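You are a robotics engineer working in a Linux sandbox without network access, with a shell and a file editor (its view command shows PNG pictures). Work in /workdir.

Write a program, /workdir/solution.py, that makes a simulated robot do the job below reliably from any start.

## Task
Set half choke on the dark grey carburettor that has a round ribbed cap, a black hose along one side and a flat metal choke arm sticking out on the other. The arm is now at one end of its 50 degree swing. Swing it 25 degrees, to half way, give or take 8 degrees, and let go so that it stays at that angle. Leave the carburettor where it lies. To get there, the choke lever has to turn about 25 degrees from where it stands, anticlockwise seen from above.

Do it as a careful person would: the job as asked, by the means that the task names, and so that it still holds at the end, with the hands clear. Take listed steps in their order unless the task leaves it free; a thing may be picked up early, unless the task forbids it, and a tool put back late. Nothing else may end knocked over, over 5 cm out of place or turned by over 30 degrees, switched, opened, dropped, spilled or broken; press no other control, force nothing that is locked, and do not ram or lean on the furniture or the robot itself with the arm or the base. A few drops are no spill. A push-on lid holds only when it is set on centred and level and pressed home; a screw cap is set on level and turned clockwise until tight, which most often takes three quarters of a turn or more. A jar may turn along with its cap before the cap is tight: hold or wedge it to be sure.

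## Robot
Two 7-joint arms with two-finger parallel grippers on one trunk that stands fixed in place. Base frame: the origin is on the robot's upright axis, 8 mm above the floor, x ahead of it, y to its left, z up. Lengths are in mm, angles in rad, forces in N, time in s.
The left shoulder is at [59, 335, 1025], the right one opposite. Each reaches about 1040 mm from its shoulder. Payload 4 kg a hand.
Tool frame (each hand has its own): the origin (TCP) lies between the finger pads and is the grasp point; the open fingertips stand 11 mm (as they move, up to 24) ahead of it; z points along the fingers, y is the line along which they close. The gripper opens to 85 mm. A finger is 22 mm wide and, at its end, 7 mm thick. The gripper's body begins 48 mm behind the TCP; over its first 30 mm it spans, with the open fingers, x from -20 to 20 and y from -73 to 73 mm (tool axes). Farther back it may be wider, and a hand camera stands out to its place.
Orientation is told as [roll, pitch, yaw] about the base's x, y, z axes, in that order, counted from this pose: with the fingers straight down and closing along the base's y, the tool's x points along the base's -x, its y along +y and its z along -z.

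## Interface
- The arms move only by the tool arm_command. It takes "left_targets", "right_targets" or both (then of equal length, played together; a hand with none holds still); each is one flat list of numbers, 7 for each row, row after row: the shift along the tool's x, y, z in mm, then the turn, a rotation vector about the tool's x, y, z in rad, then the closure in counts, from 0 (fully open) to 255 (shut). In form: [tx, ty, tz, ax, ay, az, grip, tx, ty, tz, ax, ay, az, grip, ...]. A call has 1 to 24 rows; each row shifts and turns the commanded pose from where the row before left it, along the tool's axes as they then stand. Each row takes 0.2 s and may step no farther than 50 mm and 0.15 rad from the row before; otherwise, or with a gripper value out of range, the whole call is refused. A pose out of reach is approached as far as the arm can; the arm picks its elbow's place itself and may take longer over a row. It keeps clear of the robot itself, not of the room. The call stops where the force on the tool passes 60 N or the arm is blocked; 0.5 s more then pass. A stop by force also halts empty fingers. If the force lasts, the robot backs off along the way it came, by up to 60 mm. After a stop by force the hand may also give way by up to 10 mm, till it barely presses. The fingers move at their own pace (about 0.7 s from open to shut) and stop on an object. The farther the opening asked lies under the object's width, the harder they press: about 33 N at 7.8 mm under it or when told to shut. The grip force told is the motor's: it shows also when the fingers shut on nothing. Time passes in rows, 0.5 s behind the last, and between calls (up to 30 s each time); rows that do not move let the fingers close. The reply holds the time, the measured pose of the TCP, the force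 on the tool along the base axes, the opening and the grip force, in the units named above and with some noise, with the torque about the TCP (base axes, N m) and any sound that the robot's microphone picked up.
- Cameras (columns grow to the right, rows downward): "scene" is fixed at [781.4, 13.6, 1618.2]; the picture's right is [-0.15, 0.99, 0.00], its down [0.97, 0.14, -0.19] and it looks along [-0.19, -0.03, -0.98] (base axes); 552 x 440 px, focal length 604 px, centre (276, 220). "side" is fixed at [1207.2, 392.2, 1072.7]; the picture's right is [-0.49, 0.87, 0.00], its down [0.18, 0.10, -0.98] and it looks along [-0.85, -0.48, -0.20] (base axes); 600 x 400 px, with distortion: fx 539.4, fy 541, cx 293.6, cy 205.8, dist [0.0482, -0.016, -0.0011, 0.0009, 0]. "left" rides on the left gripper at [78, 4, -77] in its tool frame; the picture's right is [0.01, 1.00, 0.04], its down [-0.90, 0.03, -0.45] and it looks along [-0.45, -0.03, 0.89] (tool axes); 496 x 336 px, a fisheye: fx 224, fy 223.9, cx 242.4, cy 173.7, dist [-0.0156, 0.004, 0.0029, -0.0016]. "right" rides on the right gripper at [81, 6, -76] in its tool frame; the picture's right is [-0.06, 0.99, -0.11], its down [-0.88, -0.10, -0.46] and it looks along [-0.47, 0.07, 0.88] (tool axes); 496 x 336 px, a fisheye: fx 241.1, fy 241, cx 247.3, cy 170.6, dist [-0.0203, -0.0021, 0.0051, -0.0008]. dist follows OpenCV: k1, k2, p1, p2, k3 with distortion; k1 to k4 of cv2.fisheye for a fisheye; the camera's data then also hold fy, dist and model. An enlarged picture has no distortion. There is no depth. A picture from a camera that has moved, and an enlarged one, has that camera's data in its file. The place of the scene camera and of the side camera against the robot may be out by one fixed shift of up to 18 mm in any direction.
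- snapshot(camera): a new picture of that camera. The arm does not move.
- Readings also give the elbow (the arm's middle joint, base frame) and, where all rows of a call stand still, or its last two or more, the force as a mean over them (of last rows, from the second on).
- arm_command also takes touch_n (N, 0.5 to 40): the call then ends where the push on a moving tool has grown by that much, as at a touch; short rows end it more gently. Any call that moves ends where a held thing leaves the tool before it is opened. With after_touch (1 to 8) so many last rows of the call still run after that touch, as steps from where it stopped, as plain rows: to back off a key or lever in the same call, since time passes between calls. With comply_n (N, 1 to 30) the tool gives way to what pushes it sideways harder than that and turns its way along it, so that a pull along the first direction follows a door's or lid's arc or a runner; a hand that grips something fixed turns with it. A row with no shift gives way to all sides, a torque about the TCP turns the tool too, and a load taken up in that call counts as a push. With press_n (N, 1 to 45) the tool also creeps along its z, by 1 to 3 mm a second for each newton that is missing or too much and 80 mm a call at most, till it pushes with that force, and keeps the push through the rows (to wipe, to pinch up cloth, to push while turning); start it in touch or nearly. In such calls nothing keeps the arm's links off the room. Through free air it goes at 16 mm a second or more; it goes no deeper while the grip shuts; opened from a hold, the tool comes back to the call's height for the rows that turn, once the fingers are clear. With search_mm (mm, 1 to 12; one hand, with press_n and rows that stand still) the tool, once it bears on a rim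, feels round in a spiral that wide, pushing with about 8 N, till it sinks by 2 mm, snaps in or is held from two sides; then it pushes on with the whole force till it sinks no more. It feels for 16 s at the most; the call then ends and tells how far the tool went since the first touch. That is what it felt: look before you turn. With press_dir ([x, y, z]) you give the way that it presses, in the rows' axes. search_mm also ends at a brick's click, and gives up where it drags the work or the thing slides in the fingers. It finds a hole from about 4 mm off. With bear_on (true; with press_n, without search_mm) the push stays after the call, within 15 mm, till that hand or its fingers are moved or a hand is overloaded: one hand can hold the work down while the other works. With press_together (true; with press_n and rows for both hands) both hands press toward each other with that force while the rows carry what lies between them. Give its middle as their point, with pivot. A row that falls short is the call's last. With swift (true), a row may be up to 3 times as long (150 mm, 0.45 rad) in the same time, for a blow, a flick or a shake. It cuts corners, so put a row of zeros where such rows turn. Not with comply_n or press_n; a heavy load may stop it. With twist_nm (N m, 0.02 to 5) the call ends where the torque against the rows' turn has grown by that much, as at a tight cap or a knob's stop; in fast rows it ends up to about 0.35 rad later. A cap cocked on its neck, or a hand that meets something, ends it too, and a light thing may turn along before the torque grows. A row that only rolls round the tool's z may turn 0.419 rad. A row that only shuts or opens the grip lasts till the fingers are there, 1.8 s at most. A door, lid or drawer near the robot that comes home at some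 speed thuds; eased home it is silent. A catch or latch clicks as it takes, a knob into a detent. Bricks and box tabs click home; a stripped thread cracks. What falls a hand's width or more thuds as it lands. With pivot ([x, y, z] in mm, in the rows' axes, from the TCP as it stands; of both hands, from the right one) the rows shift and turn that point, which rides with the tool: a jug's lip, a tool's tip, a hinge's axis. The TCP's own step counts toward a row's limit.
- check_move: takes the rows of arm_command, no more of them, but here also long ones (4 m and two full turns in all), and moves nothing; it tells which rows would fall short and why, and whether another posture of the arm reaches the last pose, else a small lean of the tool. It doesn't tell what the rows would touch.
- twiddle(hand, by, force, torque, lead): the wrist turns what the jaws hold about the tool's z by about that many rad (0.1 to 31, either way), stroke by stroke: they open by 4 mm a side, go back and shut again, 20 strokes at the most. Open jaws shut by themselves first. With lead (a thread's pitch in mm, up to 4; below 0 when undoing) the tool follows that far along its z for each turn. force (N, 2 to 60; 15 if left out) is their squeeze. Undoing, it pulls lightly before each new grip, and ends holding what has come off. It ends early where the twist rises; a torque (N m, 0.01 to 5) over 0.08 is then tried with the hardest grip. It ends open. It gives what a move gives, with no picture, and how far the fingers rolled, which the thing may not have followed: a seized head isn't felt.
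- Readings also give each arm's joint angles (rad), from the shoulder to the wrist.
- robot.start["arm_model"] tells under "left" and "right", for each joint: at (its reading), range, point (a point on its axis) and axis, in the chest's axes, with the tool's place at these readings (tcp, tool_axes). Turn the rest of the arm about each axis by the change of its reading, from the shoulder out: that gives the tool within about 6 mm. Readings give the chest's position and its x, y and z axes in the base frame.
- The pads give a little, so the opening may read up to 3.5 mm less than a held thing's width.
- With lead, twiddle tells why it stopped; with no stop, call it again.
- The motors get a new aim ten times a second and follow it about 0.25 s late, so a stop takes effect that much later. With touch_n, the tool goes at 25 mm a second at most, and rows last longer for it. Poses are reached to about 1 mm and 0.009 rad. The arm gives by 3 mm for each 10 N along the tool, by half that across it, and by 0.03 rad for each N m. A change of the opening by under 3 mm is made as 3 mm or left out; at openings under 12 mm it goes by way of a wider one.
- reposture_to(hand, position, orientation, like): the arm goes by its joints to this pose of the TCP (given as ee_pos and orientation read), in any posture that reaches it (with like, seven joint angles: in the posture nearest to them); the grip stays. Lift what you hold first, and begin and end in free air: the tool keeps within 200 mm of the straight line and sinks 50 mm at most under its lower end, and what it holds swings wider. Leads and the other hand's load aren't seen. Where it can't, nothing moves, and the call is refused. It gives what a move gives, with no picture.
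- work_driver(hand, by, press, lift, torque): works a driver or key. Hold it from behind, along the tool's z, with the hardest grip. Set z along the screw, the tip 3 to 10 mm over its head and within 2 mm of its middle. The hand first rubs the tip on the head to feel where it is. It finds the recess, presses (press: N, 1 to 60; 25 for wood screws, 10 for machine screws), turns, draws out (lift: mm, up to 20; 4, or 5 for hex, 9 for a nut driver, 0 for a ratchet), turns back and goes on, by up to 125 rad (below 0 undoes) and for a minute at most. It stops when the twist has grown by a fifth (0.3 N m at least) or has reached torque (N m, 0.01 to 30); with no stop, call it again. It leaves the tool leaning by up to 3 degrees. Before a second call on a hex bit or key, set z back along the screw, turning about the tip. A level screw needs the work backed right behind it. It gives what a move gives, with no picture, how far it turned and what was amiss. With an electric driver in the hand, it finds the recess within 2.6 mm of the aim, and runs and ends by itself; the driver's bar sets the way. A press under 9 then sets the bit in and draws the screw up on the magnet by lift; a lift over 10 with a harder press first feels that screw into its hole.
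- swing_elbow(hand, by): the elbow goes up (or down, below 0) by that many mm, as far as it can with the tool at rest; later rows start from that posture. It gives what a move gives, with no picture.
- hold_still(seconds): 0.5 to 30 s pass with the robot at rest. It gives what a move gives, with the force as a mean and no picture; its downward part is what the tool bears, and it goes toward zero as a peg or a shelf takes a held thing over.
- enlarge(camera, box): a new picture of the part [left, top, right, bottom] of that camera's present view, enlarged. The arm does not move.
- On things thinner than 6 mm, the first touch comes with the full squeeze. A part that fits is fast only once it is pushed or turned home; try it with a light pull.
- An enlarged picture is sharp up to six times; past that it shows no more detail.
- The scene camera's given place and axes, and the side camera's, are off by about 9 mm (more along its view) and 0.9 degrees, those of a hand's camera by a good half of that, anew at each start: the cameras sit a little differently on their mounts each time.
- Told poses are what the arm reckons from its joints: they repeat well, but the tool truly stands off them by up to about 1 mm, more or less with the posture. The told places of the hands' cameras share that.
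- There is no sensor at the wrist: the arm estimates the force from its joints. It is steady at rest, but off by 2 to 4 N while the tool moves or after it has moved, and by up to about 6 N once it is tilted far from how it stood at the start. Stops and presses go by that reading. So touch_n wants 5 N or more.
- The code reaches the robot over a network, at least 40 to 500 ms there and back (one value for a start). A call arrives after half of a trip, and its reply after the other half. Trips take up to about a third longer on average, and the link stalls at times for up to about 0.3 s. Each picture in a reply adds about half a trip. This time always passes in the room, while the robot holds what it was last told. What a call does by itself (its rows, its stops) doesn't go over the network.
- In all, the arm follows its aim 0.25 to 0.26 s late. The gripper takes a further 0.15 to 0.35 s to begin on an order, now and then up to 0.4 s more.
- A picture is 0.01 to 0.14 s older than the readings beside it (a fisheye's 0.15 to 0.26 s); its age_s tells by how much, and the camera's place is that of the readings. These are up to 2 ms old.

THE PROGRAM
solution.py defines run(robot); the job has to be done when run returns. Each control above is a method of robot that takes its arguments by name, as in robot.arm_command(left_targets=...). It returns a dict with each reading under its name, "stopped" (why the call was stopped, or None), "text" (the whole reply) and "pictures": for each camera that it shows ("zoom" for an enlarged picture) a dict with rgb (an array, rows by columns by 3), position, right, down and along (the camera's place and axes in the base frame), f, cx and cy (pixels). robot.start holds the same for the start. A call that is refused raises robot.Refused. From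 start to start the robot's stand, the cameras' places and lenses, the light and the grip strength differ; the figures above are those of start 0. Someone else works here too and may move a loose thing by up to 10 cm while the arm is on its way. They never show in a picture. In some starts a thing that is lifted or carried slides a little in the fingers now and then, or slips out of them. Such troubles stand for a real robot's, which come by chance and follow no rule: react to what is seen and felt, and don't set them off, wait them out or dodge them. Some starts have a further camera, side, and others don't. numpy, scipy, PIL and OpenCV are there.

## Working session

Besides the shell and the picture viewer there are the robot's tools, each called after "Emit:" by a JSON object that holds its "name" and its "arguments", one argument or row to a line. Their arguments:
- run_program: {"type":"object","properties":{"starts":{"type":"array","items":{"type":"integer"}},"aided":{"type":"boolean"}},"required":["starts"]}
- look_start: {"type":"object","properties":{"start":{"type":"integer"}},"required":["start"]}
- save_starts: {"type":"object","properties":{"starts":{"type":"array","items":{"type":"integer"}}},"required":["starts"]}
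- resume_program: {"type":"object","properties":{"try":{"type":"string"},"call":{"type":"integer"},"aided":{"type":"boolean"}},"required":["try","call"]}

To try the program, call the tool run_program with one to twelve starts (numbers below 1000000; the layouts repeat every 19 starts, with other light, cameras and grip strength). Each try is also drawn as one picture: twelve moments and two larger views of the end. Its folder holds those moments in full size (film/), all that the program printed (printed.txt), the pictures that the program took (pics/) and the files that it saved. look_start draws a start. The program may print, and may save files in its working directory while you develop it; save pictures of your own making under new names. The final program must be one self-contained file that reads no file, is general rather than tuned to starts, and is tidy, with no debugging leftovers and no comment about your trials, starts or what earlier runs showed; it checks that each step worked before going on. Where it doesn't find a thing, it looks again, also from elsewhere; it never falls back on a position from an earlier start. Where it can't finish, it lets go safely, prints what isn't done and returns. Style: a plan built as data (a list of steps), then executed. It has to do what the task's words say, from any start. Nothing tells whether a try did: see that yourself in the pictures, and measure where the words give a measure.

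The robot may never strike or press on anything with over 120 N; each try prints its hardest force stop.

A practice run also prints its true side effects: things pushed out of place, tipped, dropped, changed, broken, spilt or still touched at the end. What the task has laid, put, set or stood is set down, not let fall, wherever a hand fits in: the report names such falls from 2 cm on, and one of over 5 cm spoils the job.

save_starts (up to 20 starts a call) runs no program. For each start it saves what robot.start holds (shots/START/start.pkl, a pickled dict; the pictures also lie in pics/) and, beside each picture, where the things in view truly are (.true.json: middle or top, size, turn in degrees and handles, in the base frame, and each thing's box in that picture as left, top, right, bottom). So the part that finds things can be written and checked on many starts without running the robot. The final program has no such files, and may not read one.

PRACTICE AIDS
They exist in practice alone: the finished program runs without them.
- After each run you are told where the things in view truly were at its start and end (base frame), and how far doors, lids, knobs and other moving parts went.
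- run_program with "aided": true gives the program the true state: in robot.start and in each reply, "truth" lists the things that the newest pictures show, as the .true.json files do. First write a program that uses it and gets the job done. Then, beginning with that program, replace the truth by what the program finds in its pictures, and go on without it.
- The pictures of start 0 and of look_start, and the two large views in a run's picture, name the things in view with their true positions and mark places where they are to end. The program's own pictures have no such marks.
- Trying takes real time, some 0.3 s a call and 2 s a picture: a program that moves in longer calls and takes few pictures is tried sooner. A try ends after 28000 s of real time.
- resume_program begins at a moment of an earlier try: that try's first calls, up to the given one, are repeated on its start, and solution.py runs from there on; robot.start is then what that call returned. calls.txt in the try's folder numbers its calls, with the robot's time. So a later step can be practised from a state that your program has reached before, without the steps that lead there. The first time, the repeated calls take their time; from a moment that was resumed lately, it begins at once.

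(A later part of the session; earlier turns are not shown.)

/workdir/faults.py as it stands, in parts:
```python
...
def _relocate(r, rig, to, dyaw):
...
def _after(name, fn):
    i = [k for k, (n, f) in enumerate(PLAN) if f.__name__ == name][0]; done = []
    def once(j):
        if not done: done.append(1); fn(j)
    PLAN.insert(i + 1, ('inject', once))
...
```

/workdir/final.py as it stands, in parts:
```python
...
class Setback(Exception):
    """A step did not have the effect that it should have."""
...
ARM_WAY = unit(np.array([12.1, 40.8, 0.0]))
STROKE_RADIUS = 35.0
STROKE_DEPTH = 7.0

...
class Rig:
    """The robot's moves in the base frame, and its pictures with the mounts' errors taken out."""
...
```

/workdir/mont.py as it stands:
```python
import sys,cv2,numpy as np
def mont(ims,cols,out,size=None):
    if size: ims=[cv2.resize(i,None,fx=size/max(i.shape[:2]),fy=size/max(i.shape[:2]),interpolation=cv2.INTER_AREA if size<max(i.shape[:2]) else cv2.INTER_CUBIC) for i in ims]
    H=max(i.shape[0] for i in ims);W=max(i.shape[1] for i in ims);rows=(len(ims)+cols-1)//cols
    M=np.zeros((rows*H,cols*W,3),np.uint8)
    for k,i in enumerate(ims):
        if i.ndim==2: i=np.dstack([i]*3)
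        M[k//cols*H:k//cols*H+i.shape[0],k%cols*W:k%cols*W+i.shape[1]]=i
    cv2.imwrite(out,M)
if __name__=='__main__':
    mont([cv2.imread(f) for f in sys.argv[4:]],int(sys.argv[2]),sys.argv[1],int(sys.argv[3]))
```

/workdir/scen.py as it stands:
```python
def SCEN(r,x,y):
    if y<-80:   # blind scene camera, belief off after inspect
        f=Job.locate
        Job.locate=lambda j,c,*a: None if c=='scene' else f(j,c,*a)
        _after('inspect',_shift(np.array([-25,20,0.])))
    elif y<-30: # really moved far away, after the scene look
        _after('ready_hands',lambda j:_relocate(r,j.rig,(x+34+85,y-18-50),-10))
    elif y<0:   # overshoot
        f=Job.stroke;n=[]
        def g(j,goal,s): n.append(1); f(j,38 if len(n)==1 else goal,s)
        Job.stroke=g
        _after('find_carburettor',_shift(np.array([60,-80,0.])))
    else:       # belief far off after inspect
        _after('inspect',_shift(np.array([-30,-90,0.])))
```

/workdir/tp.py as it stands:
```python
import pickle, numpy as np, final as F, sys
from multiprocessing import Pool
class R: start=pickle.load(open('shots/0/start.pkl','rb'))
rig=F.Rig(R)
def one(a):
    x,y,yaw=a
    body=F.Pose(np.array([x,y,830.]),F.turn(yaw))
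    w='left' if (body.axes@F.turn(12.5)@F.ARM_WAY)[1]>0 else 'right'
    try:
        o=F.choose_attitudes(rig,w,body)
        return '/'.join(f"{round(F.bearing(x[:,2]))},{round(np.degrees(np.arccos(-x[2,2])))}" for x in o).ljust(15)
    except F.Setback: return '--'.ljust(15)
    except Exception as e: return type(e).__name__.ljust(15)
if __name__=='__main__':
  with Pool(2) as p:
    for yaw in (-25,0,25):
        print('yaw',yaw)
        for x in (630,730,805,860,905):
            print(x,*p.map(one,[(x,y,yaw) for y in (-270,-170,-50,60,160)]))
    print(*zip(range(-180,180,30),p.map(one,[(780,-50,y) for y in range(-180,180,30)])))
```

Emit:
{"name": "run_program", "arguments": {
  "starts": [13,18,1,17]
}}

```text
start 13: the program ran to its end; ended at 90 s after 39 calls; force stops 0; side effects: none; picture: runs/014_start13/film.png
truly, at the start (base frame, mm): choke lever middle [741.0, 33.0, 827.0], turned to 0.0 degrees (shut 0.0, open 50.0); wire brush middle [803.0, 340.0, 790.0], turned -60.0 degrees; ribbed carburettor cap middle [707.0, -4.0, 802.0], turned -89.0 degrees; idle screw middle [732.0, -31.0, 810.0], turned to 0.0 degrees (shut 0.0, open 720.0); choke plate middle [770.0, -5.0, 827.0], turned to 0.0 degrees (shut 0.0, open 85.0); slide in the throat middle [760.0, -4.0, 802.0], slid to 0.0 (shut 0.0, open 1.0); lever-choke carburettor middle [763.0, -1.0, 806.0], turned -89.0 degrees; small cleaning brush middle [889.0, 432.0, 779.0], turned -83.0 degrees
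truly, at the end (base frame, mm): choke lever middle [732.0, 34.0, 827.0], turned to 23.5 degrees (shut 0.0, open 50.0); idle screw middle [732.0, -31.0, 810.0], turned to 0.0 degrees (shut 0.0, open 720.0); ribbed carburettor cap middle [707.0, -4.0, 802.0], turned -89.0 degrees; choke plate middle [770.0, -5.0, 827.0], turned to 40.0 degrees (shut 0.0, open 85.0); wire brush middle [803.0, 340.0, 790.0], turned -60.0 degrees; slide in the throat middle [760.0, -4.0, 802.0], slid to 0.0 (shut 0.0, open 1.0); lever-choke carburettor middle [763.0, -1.0, 806.0], turned -89.0 degrees; small cleaning brush middle [889.0, 432.0, 779.0], turned -83.0 degrees
truly, parts that move: choke lever turns from 0 (shut) to 50 (open) degrees: 0 at the start, 0 to 23.5 on the way, 23.5 at the end; idle screw turns from 0 (shut) to 720 (open) degrees: 0 at the start, 0 to 0 on the way, 0 at the end; choke plate turns from 0 (shut) to 85 (open) degrees: 0 at the start, 0 to 40 on the way, 40 at the end; slide in the throat slides from 0 (shut) to 1 (open) mm: 0 at the start, 0 to 0 on the way, 0 at the end
Half choke is set: the arm stands at 24.2 degrees.
y0.8 a=0.4; -70,50/82,55 y1.0 a=0.6; W30.8/21 F[ 0. -0.  1.] y1.1 a=0.6; S25 z827.3 y1.1 a=24.2; y1.0 a=24.2; T0.48 A0.73 joint margin 0.62

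start 18: the program ran to its end; ended at 96 s after 47 calls; force stops 0; side effects: none; picture: runs/014_start18/film.png
truly, at the start (base frame, mm): choke lever middle [795.0, -55.0, 836.0], turned to 0.0 degrees (shut 0.0, open 50.0); ribbed carburettor cap middle [759.0, -89.0, 811.0], turned -94.0 degrees; idle screw middle [781.0, -119.0, 819.0], turned to 0.0 degrees (shut 0.0, open 720.0); choke plate middle [821.0, -95.0, 836.0], turned to 0.0 degrees (shut 0.0, open 85.0); slide in the throat middle [811.0, -94.0, 811.0], slid to 0.0 (shut 0.0, open 1.0); lever-choke carburettor middle [815.0, -91.0, 815.0], turned -94.0 degrees
truly, at the end (base frame, mm): choke lever middle [786.0, -54.0, 836.0], turned to 23.9 degrees (shut 0.0, open 50.0); idle screw middle [781.0, -119.0, 819.0], turned to 0.0 degrees (shut 0.0, open 720.0); ribbed carburettor cap middle [758.0, -90.0, 811.0], turned -93.0 degrees; choke plate middle [821.0, -95.0, 836.0], turned to 40.6 degrees (shut 0.0, open 85.0); slide in the throat middle [811.0, -94.0, 811.0], slid to 0.0 (shut 0.0, open 1.0); lever-choke carburettor middle [814.0, -91.0, 815.0], turned -93.0 degrees; wire brush middle [902.0, 282.0, 799.0], turned -100.0 degrees
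truly, parts that move: choke lever turns from 0 (shut) to 50 (open) degrees: 0 at the start, 0 to 24.7 on the way, 23.9 at the end; idle screw turns from 0 (shut) to 720 (open) degrees: 0 at the start, 0 to 0 on the way, 0 at the end; choke plate turns from 0 (shut) to 85 (open) degrees: 0 at the start, 0 to 42 on the way, 40.6 at the end; slide in the throat slides from 0 (shut) to 1 (open) mm: 0 at the start, 0 to 0 on the way, 0 at the end
Half choke is set: the arm stands at 24.4 degrees.
y-3.5 a=0.2; -69,55/75,60 y-3.2 a=0.8; W30.3/42 F[ 0. -0. -3.] y-3.2 a=0.8; S25 z836.8 y-3.0 a=17.6; S32 z836.7 y-3.2 a=24.0; y-3.5 a=24.4; T0.45 A0.75 joint margin 0.62

start 1: the program ran to its end; ended at 82 s after 39 calls; force stops 0; side effects: none; picture: runs/014_start1/film.png
truly, at the start (base frame, mm): choke lever middle [808.0, -89.0, 846.0], turned to 0.0 degrees (shut 0.0, open 50.0); ribbed carburettor cap middle [771.0, -123.0, 820.0], turned -94.0 degrees; idle screw middle [793.0, -153.0, 828.0], turned to 0.0 degrees (shut 0.0, open 720.0); choke plate middle [833.0, -130.0, 845.0], turned to 0.0 degrees (shut 0.0, open 85.0); slide in the throat middle [823.0, -128.0, 820.0], slid to 0.0 (shut 0.0, open 1.0); lever-choke carburettor middle [827.0, -125.0, 824.0], turned -94.0 degrees; wire brush middle [887.0, 261.0, 809.0], turned -110.0 degrees
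truly, at the end (base frame, mm): choke lever middle [799.0, -88.0, 846.0], turned to 25.2 degrees (shut 0.0, open 50.0); ribbed carburettor cap middle [771.0, -123.0, 820.0], turned -94.0 degrees; idle screw middle [793.0, -153.0, 829.0], turned to 0.0 degrees (shut 0.0, open 720.0); choke plate middle [833.0, -130.0, 845.0], turned to 42.8 degrees (shut 0.0, open 85.0); slide in the throat middle [823.0, -128.0, 820.0], slid to 0.0 (shut 0.0, open 1.0); lever-choke carburettor middle [827.0, -125.0, 824.0], turned -94.0 degrees; wire brush middle [887.0, 261.0, 809.0], turned -110.0 degrees
truly, parts that move: choke lever turns from 0 (shut) to 50 (open) degrees: 0 at the start, 0 to 25.2 on the way, 25.2 at the end; idle screw turns from 0 (shut) to 720 (open) degrees: 0 at the start, 0 to 0 on the way, 0 at the end; choke plate turns from 0 (shut) to 85 (open) degrees: 0 at the start, 0 to 42.8 on the way, 42.8 at the end; slide in the throat slides from 0 (shut) to 1 (open) mm: 0 at the start, 0 to 0 on the way, 0 at the end
Half choke is set: the arm stands at 25.6 degrees.
y-4.0 a=0.0; -66,55/72,60 y-3.7 a=0.6; W30.9/26 F[-0.  2.  2.] y-3.7 a=0.8; S25 z845.6 y-3.4 a=24.4; y-4.0 a=25.6; T0.37 A0.70 joint margin 0.62

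start 17: the program ran to its end; ended at 77 s after 39 calls; force stops 0; side effects: none; picture: runs/014_start17/film.png
truly, at the start (base frame, mm): choke lever middle [785.0, -25.0, 831.0], turned to 0.0 degrees (shut 0.0, open 50.0); ribbed carburettor cap middle [749.0, -60.0, 806.0], turned -92.0 degrees; idle screw middle [772.0, -89.0, 814.0], turned to 0.0 degrees (shut 0.0, open 720.0); wire brush middle [861.0, 292.0, 794.0], turned -109.0 degrees; choke plate middle [811.0, -65.0, 831.0], turned to 0.0 degrees (shut 0.0, open 85.0); slide in the throat middle [801.0, -63.0, 806.0], slid to 0.0 (shut 0.0, open 1.0); lever-choke carburettor middle [805.0, -60.0, 810.0], turned -92.0 degrees
truly, at the end (base frame, mm): choke lever middle [773.0, -23.0, 831.0], turned to 26.1 degrees (shut 0.0, open 50.0); idle screw middle [770.0, -88.0, 814.0], turned to 0.0 degrees (shut 0.0, open 720.0); ribbed carburettor cap middle [747.0, -59.0, 806.0], turned -93.0 degrees; choke plate middle [809.0, -64.0, 831.0], turned to 44.4 degrees (shut 0.0, open 85.0); slide in the throat middle [799.0, -63.0, 806.0], slid to 0.0 (shut 0.0, open 1.0); lever-choke carburettor middle [803.0, -60.0, 810.0], turned -93.0 degrees; wire brush middle [861.0, 292.0, 794.0], turned -109.0 degrees
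truly, parts that move: choke lever turns from 0 (shut) to 50 (open) degrees: 0 at the start, 0 to 26.1 on the way, 26.1 at the end; idle screw turns from 0 (shut) to 720 (open) degrees: 0 at the start, 0 to 0 on the way, 0 at the end; choke plate turns from 0 (shut) to 85 (open) degrees: 0 at the start, 0 to 44.4 on the way, 44.4 at the end; slide in the throat slides from 0 (shut) to 1 (open) mm: 0 at the start, 0 to 0 on the way, 0 at the end
Half choke is set: the arm stands at 25.8 degrees.
y-2.2 a=-0.2; -73,50/72,55 y-2.0 a=-0.4; W30.9/30 F[ 2. -1. -1.] y-2.7 a=-0.2; S25 z827.1 y-2.7 a=26.0; y-2.8 a=25.8; T0.41 A0.73 joint margin 0.63
```

```bash
cd /workdir && sed -i 's/^STROKE_RADIUS = 35.0/STROKE_RADIUS = 37.0/; s/^STROKE_DEPTH = 7.0/STROKE_DEPTH = 11.0/' final.py && cat final.py harness.py > solution.py && OMP_NUM_THREADS=1 python3 tp.py; python3 mont.py my/m.png 4 400 $(for s in 13 18 1 17; do ls runs/014_start$s/pics/*zoom.png | tail -2 | head -1; done)
```

```text
yaw -25
630 -92,70/57,50    -96,55/66,50    -99,60/72,45    -96,55/75,50    -37,35/86,60   
730 -37,45/76,60    -37,35/84,60    -35,35/83,60    -37,35/86,60    -35,35/81,60   
805 --              -39,45/67,60    -32,35/71,60    -35,35/73,60    -33,35/69,60   
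860 --              -32,55/57,60    -36,45/60,60    -34,40/61,60    -32,35/52,60   
905 --              --              -34,50/49,60    -38,45/45,60    --             
yaw 0
630 -92,55/62,50    -86,55/71,50    -79,55/82,50    -81,55/85,50    -77,55/86,50   
730 -72,65/66,55    -77,60/69,55    -80,55/78,50    -77,55/81,50    -75,60/76,55   
805 -64,70/60,60    -69,70/67,55    -72,65/66,55    -70,65/68,60    -68,65/64,60   
860 --              -57,70/57,60    -61,70/60,60    -64,70/56,60    -62,70/47,60   
905 --              --              -49,60/49,60    -48,55/45,60    --             
yaw 25
630 -77,60/62,55    -76,60/71,50    -69,55/82,50    -71,55/85,50    -57,55/96,50   
730 -72,60/61,50    -72,60/69,50    -70,55/78,50    -67,55/81,55    -65,55/76,55   
805 -59,65/60,50    -69,60/62,50    -72,60/66,50    -70,60/63,55    -68,60/59,60   
860 -47,70/50,55    -57,65/57,60    -61,60/55,55    -64,60/51,60    -62,65/47,60   
905 --              -46,70/46,60    -54,70/44,60    -53,65/45,60    --             
(-180, '67,60/-83,50   ') (-150, '77,60/-68,55   ') (-120, '77,65/-43,60   ') (-90, '--             ') (-60, '-63,40/47,60   ') (-30, '-38,35/77,60   ') (0, '-73,60/72,55   ') (30, '-68,60/72,50   ') (60, '-43,60/77,60   ') (90, '--             ') (120, '42,60/-78,50   ') (150, '62,55/-83,55   ')
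```

View /workdir/my/m.png

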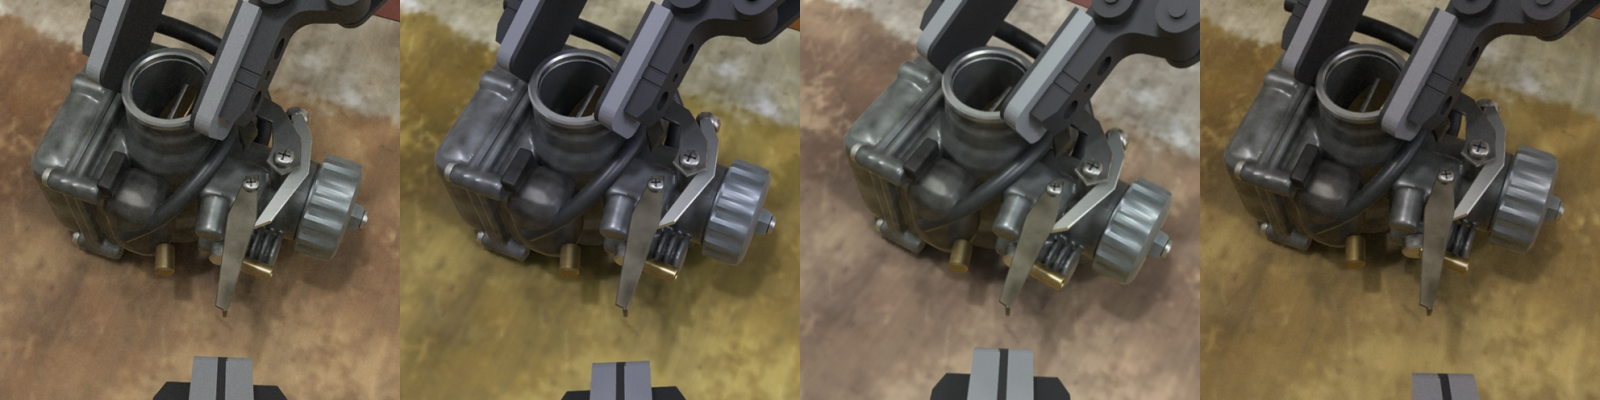

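Emit:
{"name": "run_program", "arguments": {
  "starts": [18,17,20,21,22,23]
}}

```text
start 18: the program ran to its end; ended at 83 s after 39 calls; force stops 0; side effects: none; picture: runs/015_start18/film.png
truly, at the start (base frame, mm): choke lever middle [795.0, -55.0, 836.0], turned to 0.0 degrees (shut 0.0, open 50.0); ribbed carburettor cap middle [759.0, -89.0, 811.0], turned -94.0 degrees; idle screw middle [781.0, -119.0, 819.0], turned to 0.0 degrees (shut 0.0, open 720.0); choke plate middle [821.0, -95.0, 836.0], turned to 0.0 degrees (shut 0.0, open 85.0); slide in the throat middle [811.0, -94.0, 811.0], slid to 0.0 (shut 0.0, open 1.0); lever-choke carburettor middle [815.0, -91.0, 815.0], turned -94.0 degrees
truly, at the end (base frame, mm): choke lever middle [786.0, -54.0, 836.0], turned to 27.0 degrees (shut 0.0, open 50.0); idle screw middle [781.0, -119.0, 819.0], turned to 0.0 degrees (shut 0.0, open 720.0); ribbed carburettor cap middle [759.0, -89.0, 811.0], turned -94.0 degrees; choke plate middle [821.0, -95.0, 836.0], turned to 45.9 degrees (shut 0.0, open 85.0); slide in the throat middle [811.0, -94.0, 811.0], slid to 0.0 (shut 0.0, open 1.0); lever-choke carburettor middle [815.0, -91.0, 815.0], turned -94.0 degrees; wire brush middle [902.0, 282.0, 799.0], turned -100.0 degrees
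truly, parts that move: choke lever turns from 0 (shut) to 50 (open) degrees: 0 at the start, 0 to 27 on the way, 27 at the end; idle screw turns from 0 (shut) to 720 (open) degrees: 0 at the start, 0 to 0 on the way, 0 at the end; choke plate turns from 0 (shut) to 85 (open) degrees: 0 at the start, 0 to 45.9 on the way, 45.9 at the end; slide in the throat slides from 0 (shut) to 1 (open) mm: 0 at the start, 0 to 0 on the way, 0 at the end
Half choke is set: the arm stands at 27.4 degrees.
y-3.5 a=0.2; -74,65/70,55 y-3.3 a=1.2; W30.7/42 F[ 1. -1. -3.] y-3.2 a=0.8; S25 z836.7 y-3.4 a=27.0; y-3.6 a=27.4; T0.43 A0.72 joint margin 0.62

start 17: the program ran to its end; ended at 76 s after 39 calls; force stops 0; side effects: none; picture: runs/015_start17/film.png
truly, at the start (base frame, mm): choke lever middle [785.0, -25.0, 831.0], turned to 0.0 degrees (shut 0.0, open 50.0); ribbed carburettor cap middle [749.0, -60.0, 806.0], turned -92.0 degrees; idle screw middle [772.0, -89.0, 814.0], turned to 0.0 degrees (shut 0.0, open 720.0); wire brush middle [861.0, 292.0, 794.0], turned -109.0 degrees; choke plate middle [811.0, -65.0, 831.0], turned to 0.0 degrees (shut 0.0, open 85.0); slide in the throat middle [801.0, -63.0, 806.0], slid to 0.0 (shut 0.0, open 1.0); lever-choke carburettor middle [805.0, -60.0, 810.0], turned -92.0 degrees
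truly, at the end (base frame, mm): choke lever middle [775.0, -23.0, 831.0], turned to 25.4 degrees (shut 0.0, open 50.0); idle screw middle [771.0, -88.0, 814.0], turned to 0.0 degrees (shut 0.0, open 720.0); ribbed carburettor cap middle [748.0, -59.0, 806.0], turned -93.0 degrees; choke plate middle [810.0, -64.0, 831.0], turned to 43.2 degrees (shut 0.0, open 85.0); slide in the throat middle [800.0, -63.0, 806.0], slid to 0.0 (shut 0.0, open 1.0); lever-choke carburettor middle [804.0, -60.0, 810.0], turned -93.0 degrees; wire brush middle [861.0, 292.0, 794.0], turned -109.0 degrees
truly, parts that move: choke lever turns from 0 (shut) to 50 (open) degrees: 0 at the start, 0 to 25.4 on the way, 25.4 at the end; idle screw turns from 0 (shut) to 720 (open) degrees: 0 at the start, 0 to 0 on the way, 0 at the end; choke plate turns from 0 (shut) to 85 (open) degrees: 0 at the start, 0 to 43.2 on the way, 43.2 at the end; slide in the throat slides from 0 (shut) to 1 (open) mm: 0 at the start, 0 to 0 on the way, 0 at the end
Half choke is set: the arm stands at 25.0 degrees.
y-2.2 a=-0.2; -78,60/72,50 y-1.8 a=-0.4; W30.9/30 F[ 1. -2. -1.] y-3.1 a=1.0; S25 z827.4 y-2.3 a=25.2; y-2.4 a=25.0; T0.38 A0.63 joint margin 0.61

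start 20: the program ran to its end; ended at 82 s after 39 calls; force stops 0; side effects: none; picture: runs/015_start20/film.png
truly, at the start (base frame, mm): choke lever middle [808.0, -89.0, 846.0], turned to 0.0 degrees (shut 0.0, open 50.0); idle screw middle [793.0, -153.0, 828.0], turned to 0.0 degrees (shut 0.0, open 720.0); ribbed carburettor cap middle [771.0, -123.0, 820.0], turned -94.0 degrees; choke plate middle [833.0, -130.0, 845.0], turned to 0.0 degrees (shut 0.0, open 85.0); slide in the throat middle [823.0, -128.0, 820.0], slid to 0.0 (shut 0.0, open 1.0); wire brush middle [887.0, 261.0, 809.0], turned -110.0 degrees; lever-choke carburettor middle [827.0, -125.0, 824.0], turned -94.0 degrees
truly, at the end (base frame, mm): choke lever middle [798.0, -88.0, 846.0], turned to 27.2 degrees (shut 0.0, open 50.0); ribbed carburettor cap middle [771.0, -123.0, 820.0], turned -94.0 degrees; idle screw middle [793.0, -153.0, 829.0], turned to 0.0 degrees (shut 0.0, open 720.0); choke plate middle [833.0, -130.0, 845.0], turned to 46.2 degrees (shut 0.0, open 85.0); slide in the throat middle [823.0, -128.0, 820.0], slid to 0.0 (shut 0.0, open 1.0); lever-choke carburettor middle [827.0, -125.0, 824.0], turned -94.0 degrees; wire brush middle [887.0, 261.0, 809.0], turned -110.0 degrees
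truly, parts that move: choke lever turns from 0 (shut) to 50 (open) degrees: 0 at the start, 0 to 27.2 on the way, 27.2 at the end; idle screw turns from 0 (shut) to 720 (open) degrees: 0 at the start, 0 to 0 on the way, 0 at the end; choke plate turns from 0 (shut) to 85 (open) degrees: 0 at the start, 0 to 46.2 on the way, 46.2 at the end; slide in the throat slides from 0 (shut) to 1 (open) mm: 0 at the start, 0 to 0 on the way, 0 at the end
Half choke is set: the arm stands at 27.4 degrees.
y-4.2 a=-0.2; -71,70/67,55 y-3.9 a=0.6; W31.1/40 F[ 1.  0. -0.] y-3.9 a=0.6; S25 z844.6 y-4.0 a=26.6; y-4.3 a=27.4; T0.41 A0.67 joint margin 0.62

start 21: the program ran to its end; ended at 78 s after 39 calls; force stops 0; side effects: none; picture: runs/015_start21/film.png
truly, at the start (base frame, mm): choke lever middle [807.0, 62.0, 833.0], turned to 0.0 degrees (shut 0.0, open 50.0); ribbed carburettor cap middle [777.0, 22.0, 808.0], turned -83.0 degrees; idle screw middle [804.0, -3.0, 816.0], turned to 0.0 degrees (shut 0.0, open 720.0); choke plate middle [839.0, 27.0, 833.0], turned to 0.0 degrees (shut 0.0, open 85.0); slide in the throat middle [829.0, 27.0, 808.0], slid to 0.0 (shut 0.0, open 1.0); lever-choke carburettor middle [832.0, 31.0, 812.0], turned -83.0 degrees
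truly, at the end (base frame, mm): choke lever middle [796.0, 62.0, 833.0], turned to 24.5 degrees (shut 0.0, open 50.0); ribbed carburettor cap middle [776.0, 22.0, 808.0], turned -83.0 degrees; idle screw middle [804.0, -3.0, 816.0], turned to 0.0 degrees (shut 0.0, open 720.0); choke plate middle [838.0, 28.0, 833.0], turned to 41.7 degrees (shut 0.0, open 85.0); slide in the throat middle [828.0, 27.0, 808.0], slid to 0.0 (shut 0.0, open 1.0); lever-choke carburettor middle [831.0, 31.0, 812.0], turned -83.0 degrees; wire brush middle [844.0, 366.0, 796.0], turned -40.0 degrees
truly, parts that move: choke lever turns from 0 (shut) to 50 (open) degrees: 0 at the start, 0 to 24.5 on the way, 24.5 at the end; idle screw turns from 0 (shut) to 720 (open) degrees: 0 at the start, 0 to 0 on the way, 0 at the end; choke plate turns from 0 (shut) to 85 (open) degrees: 0 at the start, 0 to 41.7 on the way, 41.7 at the end; slide in the throat slides from 0 (shut) to 1 (open) mm: 0 at the start, 0 to 0 on the way, 0 at the end
Half choke is set: the arm stands at 25.0 degrees.
y6.5 a=0.0; -72,60/67,55 y6.7 a=0.8; W30.7/19 F[1. 2. 0.] y7.2 a=0.6; S25 z835.0 y7.6 a=24.2; y7.3 a=25.0; T0.42 A0.70 joint margin 0.62

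start 22: the program ran to its end; ended at 97 s after 39 calls; force stops 0; side effects: none; picture: runs/015_start22/film.png
truly, at the start (base frame, mm): choke lever middle [746.0, 81.0, 837.0], turned to 0.0 degrees (shut 0.0, open 50.0); wire brush middle [746.0, 408.0, 800.0], turned -83.0 degrees; ribbed carburettor cap middle [716.0, 40.0, 811.0], turned -83.0 degrees; idle screw middle [743.0, 15.0, 819.0], turned to 0.0 degrees (shut 0.0, open 720.0); choke plate middle [778.0, 46.0, 836.0], turned to 0.0 degrees (shut 0.0, open 85.0); slide in the throat middle [768.0, 45.0, 811.0], slid to 0.0 (shut 0.0, open 1.0); lever-choke carburettor middle [771.0, 49.0, 815.0], turned -83.0 degrees; small cleaning brush middle [883.0, 486.0, 788.0], turned -92.0 degrees
truly, at the end (base frame, mm): choke lever middle [737.0, 80.0, 837.0], turned to 25.2 degrees (shut 0.0, open 50.0); ribbed carburettor cap middle [716.0, 41.0, 811.0], turned -83.0 degrees; choke plate middle [779.0, 46.0, 836.0], turned to 42.9 degrees (shut 0.0, open 85.0); wire brush middle [746.0, 408.0, 800.0], turned -83.0 degrees; idle screw middle [744.0, 16.0, 820.0], turned to 0.0 degrees (shut 0.0, open 720.0); slide in the throat middle [769.0, 45.0, 811.0], slid to 0.0 (shut 0.0, open 1.0); lever-choke carburettor middle [772.0, 49.0, 815.0], turned -83.0 degrees
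truly, parts that move: choke lever turns from 0 (shut) to 50 (open) degrees: 0 at the start, 0 to 25.2 on the way, 25.2 at the end; idle screw turns from 0 (shut) to 720 (open) degrees: 0 at the start, 0 to 0 on the way, 0 at the end; choke plate turns from 0 (shut) to 85 (open) degrees: 0 at the start, 0 to 42.9 on the way, 42.9 at the end; slide in the throat slides from 0 (shut) to 1 (open) mm: 0 at the start, 0 to 0 on the way, 0 at the end
Half choke is set: the arm stands at 25.8 degrees.
y6.5 a=0.0; -72,55/80,55 y6.8 a=1.0; W30.7/19 F[-3.  0.  4.] y6.8 a=0.8; S25 z837.6 y6.7 a=25.6; y6.3 a=25.8; T0.43 A0.78 joint margin 0.63

start 23: the program ran to its end; ended at 80 s after 39 calls; force stops 0; side effects: none; picture: runs/015_start23/film.png
truly, at the start (base frame, mm): choke lever middle [799.0, -22.0, 828.0], turned to 0.0 degrees (shut 0.0, open 50.0); idle screw middle [789.0, -87.0, 810.0], turned to 0.0 degrees (shut 0.0, open 720.0); ribbed carburettor cap middle [765.0, -59.0, 802.0], turned -89.0 degrees; choke plate middle [827.0, -60.0, 827.0], turned to 0.0 degrees (shut 0.0, open 85.0); slide in the throat middle [817.0, -60.0, 802.0], slid to 0.0 (shut 0.0, open 1.0); lever-choke carburettor middle [821.0, -56.0, 806.0], turned -89.0 degrees
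truly, at the end (base frame, mm): choke lever middle [789.0, -21.0, 828.0], turned to 24.2 degrees (shut 0.0, open 50.0); idle screw middle [789.0, -86.0, 811.0], turned to 0.0 degrees (shut 0.0, open 720.0); ribbed carburettor cap middle [764.0, -59.0, 802.0], turned -90.0 degrees; choke plate middle [826.0, -60.0, 827.0], turned to 41.1 degrees (shut 0.0, open 85.0); slide in the throat middle [817.0, -59.0, 802.0], slid to 0.0 (shut 0.0, open 1.0); lever-choke carburettor middle [820.0, -56.0, 806.0], turned -90.0 degrees; wire brush middle [902.0, 278.0, 791.0], turned -63.0 degrees
truly, parts that move: choke lever turns from 0 (shut) to 50 (open) degrees: 0 at the start, 0 to 24.2 on the way, 24.2 at the end; idle screw turns from 0 (shut) to 720 (open) degrees: 0 at the start, 0 to 0 on the way, 0 at the end; choke plate turns from 0 (shut) to 85 (open) degrees: 0 at the start, 0 to 41.1 on the way, 41.1 at the end; slide in the throat slides from 0 (shut) to 1 (open) mm: 0 at the start, 0 to 0 on the way, 0 at the end
Half choke is set: the arm stands at 25.2 degrees.
y0.3 a=-0.2; -72,60/72,55 y0.5 a=0.6; W30.8/24 F[4. 4. 1.] y0.3 a=0.6; S25 z827.5 y0.4 a=25.0; y0.0 a=25.2; T0.41 A0.72 joint margin 0.63
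```

```bash
cd /workdir && cat > tp2.py <<'E'
import json,glob,numpy as np,tp
from multiprocessing import Pool
rng=np.random.default_rng(0);cases=[]
for s in range(19):
    P=Y=None
    for f in glob.glob(f'shots/{s}/pics/*.true.json'):
        for t in json.load(open(f))['things']:
            if t['name']=='choke lever':P=t['pivot']
            if t['name']=='ribbed carburettor cap':Y=t['yaw']+90
    for a in np.arange(8)*np.pi/4: cases.append((round(P[0]+100*np.cos(a)),round(P[1]+100*np.sin(a)),round(Y+rng.uniform(-20,20))))
with Pool(2) as p: r=p.map(tp.one,cases)
print(len(cases),[(c,x.strip()) for c,x in zip(cases,r) if ',' not in x])
E
OMP_NUM_THREADS=1 python3 tp2.py; cat final.py harness.py faults.py scen.py > solution.py
```

```text
152 [((871, -180, -17), '--')]
```

Emit:
{"name": "run_program", "arguments": {
  "starts": [1,4,0],
  "aided": true
}}

```text
start 1: the program ran to its end; ended at 117 s after 60 calls; force stops 0; side effects: none; picture: runs/016_start1/film.png
truly, at the start (base frame, mm): choke lever middle [808.0, -89.0, 846.0], turned to 0.0 degrees (shut 0.0, open 50.0); ribbed carburettor cap middle [771.0, -123.0, 820.0], turned -94.0 degrees; idle screw middle [793.0, -153.0, 828.0], turned to 0.0 degrees (shut 0.0, open 720.0); choke plate middle [833.0, -130.0, 845.0], turned to 0.0 degrees (shut 0.0, open 85.0); slide in the throat middle [823.0, -128.0, 820.0], slid to 0.0 (shut 0.0, open 1.0); lever-choke carburettor middle [827.0, -125.0, 824.0], turned -94.0 degrees; wire brush middle [887.0, 261.0, 809.0], turned -110.0 degrees
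truly, at the end (base frame, mm): choke lever middle [799.0, -88.0, 846.0], turned to 26.9 degrees (shut 0.0, open 50.0); ribbed carburettor cap middle [772.0, -123.0, 820.0], turned -94.0 degrees; idle screw middle [794.0, -153.0, 829.0], turned to 0.0 degrees (shut 0.0, open 720.0); choke plate middle [834.0, -130.0, 845.0], turned to 45.7 degrees (shut 0.0, open 85.0); slide in the throat middle [824.0, -129.0, 820.0], slid to 0.0 (shut 0.0, open 1.0); lever-choke carburettor middle [828.0, -126.0, 824.0], turned -94.0 degrees; wire brush middle [887.0, 261.0, 809.0], turned -110.0 degrees
truly, parts that move: choke lever turns from 0 (shut) to 50 (open) degrees: 0 at the start, 0 to 26.9 on the way, 26.9 at the end; idle screw turns from 0 (shut) to 720 (open) degrees: 0 at the start, 0 to 0 on the way, 0 at the end; choke plate turns from 0 (shut) to 85 (open) degrees: 0 at the start, 0 to 45.7 on the way, 45.7 at the end; slide in the throat slides from 0 (shut) to 1 (open) mm: 0 at the start, 0 to 0 on the way, 0 at the end
pivot [800.0, -109.0, 845.0]
Could not steady its body: the carburettor and its choke arm are no longer seen where they were
Half choke is set: the arm stands at 27.2 degrees.
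y-4.0 a=0.0; -76,65/74,50 y-4.0 a=0.0; W46.2/0 F[1. 1. 0.] y-4.0 a=0.0; -71,70/67,55 y-3.7 a=1.0; W31.3/32 F[-0.  1.  2.] y-3.3 a=0.6; S25 z845.6 y-3.4 a=25.8; y-4.0 a=27.2; T0.12 A0.58 joint margin 0.62

start 4: the program ran to its end; ended at 118 s after 53 calls; force stops 0; side effects: slide carb was pushed out of place; picture: runs/016_start4/film.png
truly, at the start (base frame, mm): choke lever middle [799.0, -22.0, 828.0], turned to 0.0 degrees (shut 0.0, open 50.0); ribbed carburettor cap middle [765.0, -59.0, 802.0], turned -89.0 degrees; idle screw middle [789.0, -87.0, 810.0], turned to 0.0 degrees (shut 0.0, open 720.0); choke plate middle [827.0, -60.0, 827.0], turned to 0.0 degrees (shut 0.0, open 85.0); slide in the throat middle [817.0, -60.0, 802.0], slid to 0.0 (shut 0.0, open 1.0)
truly, at the end (base frame, mm): choke lever middle [883.0, -67.0, 828.0], turned to 24.1 degrees (shut 0.0, open 50.0); ribbed carburettor cap middle [851.0, -100.0, 802.0], turned -99.0 degrees; idle screw middle [871.0, -131.0, 811.0], turned to 0.0 degrees (shut 0.0, open 720.0); choke plate middle [913.0, -112.0, 827.0], turned to 40.9 degrees (shut 0.0, open 85.0); slide in the throat middle [903.0, -110.0, 802.0], slid to 0.0 (shut 0.0, open 1.0); wire brush middle [902.0, 278.0, 791.0], turned -63.0 degrees; lever-choke carburettor middle [907.0, -107.0, 806.0], turned -99.0 degrees
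truly, parts that move: choke lever turns from 0 (shut) to 50 (open) degrees: 0 at the start, 0 to 24.1 on the way, 24.1 at the end; idle screw turns from 0 (shut) to 720 (open) degrees: 0 at the start, 0 to 0 on the way, 0 at the end; choke plate turns from 0 (shut) to 85 (open) degrees: 0 at the start, 0 to 40.9 on the way, 40.9 at the end; slide in the throat slides from 0 (shut) to 1 (open) mm: 0 at the start, 0 to 0 on the way, 0 at the end
pivot [793.0, -43.0, 827.0]
relocated [882. -89. 827.] -9
Half choke is set: the arm stands at 24.6 degrees.
y-9.5 a=-0.2; -32,50/57,60 y-9.5 a=0.6; W31.1/34 F[ 2. -1. -2.] y-9.5 a=0.6; S25 z828.1 y-9.5 a=24.8; y-9.4 a=24.6; T0.48 A0.78 joint margin 0.59

start 0: the program ran to its end; ended at 120 s after 54 calls; force stops 0; side effects: none; picture: runs/016_start0/film.png
truly, at the start (base frame, mm): choke lever middle [809.0, -1.0, 830.0], turned to 0.0 degrees (shut 0.0, open 50.0); ribbed carburettor cap middle [777.0, -40.0, 804.0], turned -86.0 degrees; idle screw middle [804.0, -66.0, 812.0], turned to 0.0 degrees (shut 0.0, open 720.0); choke plate middle [840.0, -38.0, 829.0], turned to 0.0 degrees (shut 0.0, open 85.0); slide in the throat middle [830.0, -38.0, 804.0], slid to 0.0 (shut 0.0, open 1.0); lever-choke carburettor middle [833.0, -34.0, 808.0], turned -86.0 degrees; wire brush middle [893.0, 317.0, 792.0], turned -66.0 degrees
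truly, at the end (base frame, mm): choke lever middle [799.0, -3.0, 830.0], turned to 26.4 degrees (shut 0.0, open 50.0); ribbed carburettor cap middle [778.0, -42.0, 804.0], turned -85.0 degrees; idle screw middle [805.0, -67.0, 812.0], turned to 0.0 degrees (shut 0.0, open 720.0); choke plate middle [841.0, -38.0, 829.0], turned to 44.9 degrees (shut 0.0, open 85.0); slide in the throat middle [831.0, -38.0, 804.0], slid to 0.0 (shut 0.0, open 1.0); lever-choke carburettor middle [834.0, -35.0, 808.0], turned -85.0 degrees; wire brush middle [893.0, 317.0, 792.0], turned -66.0 degrees
truly, parts that move: choke lever turns from 0 (shut) to 50 (open) degrees: 0 at the start, 0 to 36.4 on the way, 26.4 at the end; idle screw turns from 0 (shut) to 720 (open) degrees: 0 at the start, 0 to 0 on the way, 0 at the end; choke plate turns from 0 (shut) to 85 (open) degrees: 0 at the start, 0 to 61.9 on the way, 44.9 at the end; slide in the throat slides from 0 (shut) to 1 (open) mm: 0 at the start, 0 to 0 on the way, 0 at the end
pivot [805.0, -22.0, 829.0]
Could not inspect the carburettor from close by: the hand camera does not show the carburettor where it was
Half choke is set: the arm stands at 26.8 degrees.
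y4.4 a=0.0; -71,60/68,55 y4.8 a=0.4; W31.3/29 F[1. 2. 3.] y5.3 a=0.2; S38 z828.0 y5.5 a=36.0; S25 z828.6 y5.6 a=26.4; y5.3 a=26.8; T0.40 A0.66 joint margin 0.63
```

```bash
cd /workdir && cat > scen.py <<'E'
def SCEN(r,x,y):
    if y<0:
        def spin(j):
            for k in range(4): _relocate(r,j.rig,(745,-20),45)
            raise Setback('injected: turned round')
        _after('ready_hands',spin)
    else:
        f=Rig.move;n=[]
        def g(s,h,*p,**k):
            if k.get('step')==2 and not n:
                n.append(1); f(s,h,*p[:5],**k); raise Setback('injected: abort in stroke')
            f(s,h,*p,**k)
        Rig.move=g
E
cat final.py harness.py faults.py scen.py > solution.py
```

```text
(no output)
```

Emit:
{"name": "run_program", "arguments": {
  "starts": [14,8],
  "aided": true
}}

```text
start 14: the program ran to its end; ended at 177 s after 90 calls; force stops 0; side effects: slide carb was pushed out of place; picture: runs/017_start14/film.png
truly, at the start (base frame, mm): choke lever middle [736.0, -16.0, 830.0], turned to 0.0 degrees (shut 0.0, open 50.0); idle screw middle [724.0, -80.0, 813.0], turned to 0.0 degrees (shut 0.0, open 720.0); ribbed carburettor cap middle [700.0, -51.0, 805.0], turned -92.0 degrees; choke plate middle [763.0, -55.0, 830.0], turned to 0.0 degrees (shut 0.0, open 85.0); wire brush middle [810.0, 313.0, 793.0], turned -111.0 degrees; slide in the throat middle [753.0, -54.0, 805.0], slid to 0.0 (shut 0.0, open 1.0); lever-choke carburettor middle [756.0, -51.0, 809.0], turned -92.0 degrees
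truly, at the end (base frame, mm): choke lever middle [782.0, -58.0, 830.0], turned to 25.9 degrees (shut 0.0, open 50.0); choke plate middle [744.0, -20.0, 830.0], turned to 44.1 degrees (shut 0.0, open 85.0); wire brush middle [810.0, 313.0, 793.0], turned -111.0 degrees; lever-choke carburettor middle [751.0, -23.0, 809.0], turned 90.0 degrees; slide in the throat middle [754.0, -20.0, 805.0], slid to 0.0 (shut 0.0, open 1.0); idle screw middle [782.0, 7.0, 813.0], turned to 0.0 degrees (shut 0.0, open 720.0); ribbed carburettor cap middle [807.0, -21.0, 805.0], turned 90.0 degrees; small cleaning brush middle [905.0, 367.0, 781.0], turned -85.0 degrees
truly, parts that move: choke lever turns from 0 (shut) to 50 (open) degrees: 0 at the start, 0 to 25.9 on the way, 25.9 at the end; idle screw turns from 0 (shut) to 720 (open) degrees: 0 at the start, 0 to 0 on the way, 0 at the end; choke plate turns from 0 (shut) to 85 (open) degrees: 0 at the start, 0 to 44.1 on the way, 44.1 at the end; slide in the throat slides from 0 (shut) to 1 (open) mm: 0 at the start, 0 to 0 on the way, 0 at the end
pivot [729.0, -36.0, 830.0]
relocated [708. -31. 830.] 43
relocated [726. -53. 830.] 88
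relocated [756. -57. 830.] 134
relocated [779. -37. 830.] 180
Could not inject: injected: turned round
Half choke is set: the arm stands at 26.6 degrees.
y-179.6 a=0.2; 67,60/-82,50 y-179.5 a=0.4; W30.8/20 F[0. 1. 1.] y-179.7 a=0.4; S25 z827.1 y-179.9 a=26.0; y-179.9 a=26.6; T0.54 A0.73 joint margin 0.37

start 8: the program ran to its end; ended at 128 s after 65 calls; force stops 0; side effects: none; picture: runs/017_start8/film.png
truly, at the start (base frame, mm): choke lever middle [759.0, 41.0, 827.0], turned to 0.0 degrees (shut 0.0, open 50.0); idle screw middle [750.0, -24.0, 810.0], turned to 0.0 degrees (shut 0.0, open 720.0); ribbed carburettor cap middle [725.0, 4.0, 802.0], turned -89.0 degrees; choke plate middle [788.0, 3.0, 827.0], turned to 0.0 degrees (shut 0.0, open 85.0); slide in the throat middle [778.0, 3.0, 802.0], slid to 0.0 (shut 0.0, open 1.0); lever-choke carburettor middle [781.0, 7.0, 806.0], turned -89.0 degrees
truly, at the end (base frame, mm): choke lever middle [749.0, 42.0, 827.0], turned to 24.8 degrees (shut 0.0, open 50.0); idle screw middle [749.0, -23.0, 810.0], turned to 0.0 degrees (shut 0.0, open 720.0); ribbed carburettor cap middle [724.0, 5.0, 802.0], turned -90.0 degrees; choke plate middle [787.0, 3.0, 827.0], turned to 42.2 degrees (shut 0.0, open 85.0); slide in the throat middle [777.0, 4.0, 802.0], slid to 0.0 (shut 0.0, open 1.0); lever-choke carburettor middle [780.0, 7.0, 806.0], turned -90.0 degrees; wire brush middle [859.0, 412.0, 790.0], turned -79.0 degrees
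truly, parts that move: choke lever turns from 0 (shut) to 50 (open) degrees: 0 at the start, 0 to 24.8 on the way, 24.8 at the end; idle screw turns from 0 (shut) to 720 (open) degrees: 0 at the start, 0 to 0 on the way, 0 at the end; choke plate turns from 0 (shut) to 85 (open) degrees: 0 at the start, 0 to 42.2 on the way, 42.2 at the end; slide in the throat slides from 0 (shut) to 1 (open) mm: 0 at the start, 0 to 0 on the way, 0 at the end
pivot [753.0, 20.0, 827.0]
Could not swing the choke arm to half way: injected: abort in stroke
Half choke is set: the arm stands at 25.6 degrees.
y0.6 a=0.0; -80,55/77,50 y0.9 a=0.4; W30.7/38 F[0. 2. 1.] y0.5 a=0.8; S25 z827.0 y0.2 a=9.8; -80,55/77,50 y0.6 a=10.6; W30.7/37 F[-1.  2.  1.] y0.4 a=10.6; S25 z827.3 y0.2 a=24.8; y-0.0 a=25.6; T0.42 A0.72 joint margin 0.63
```

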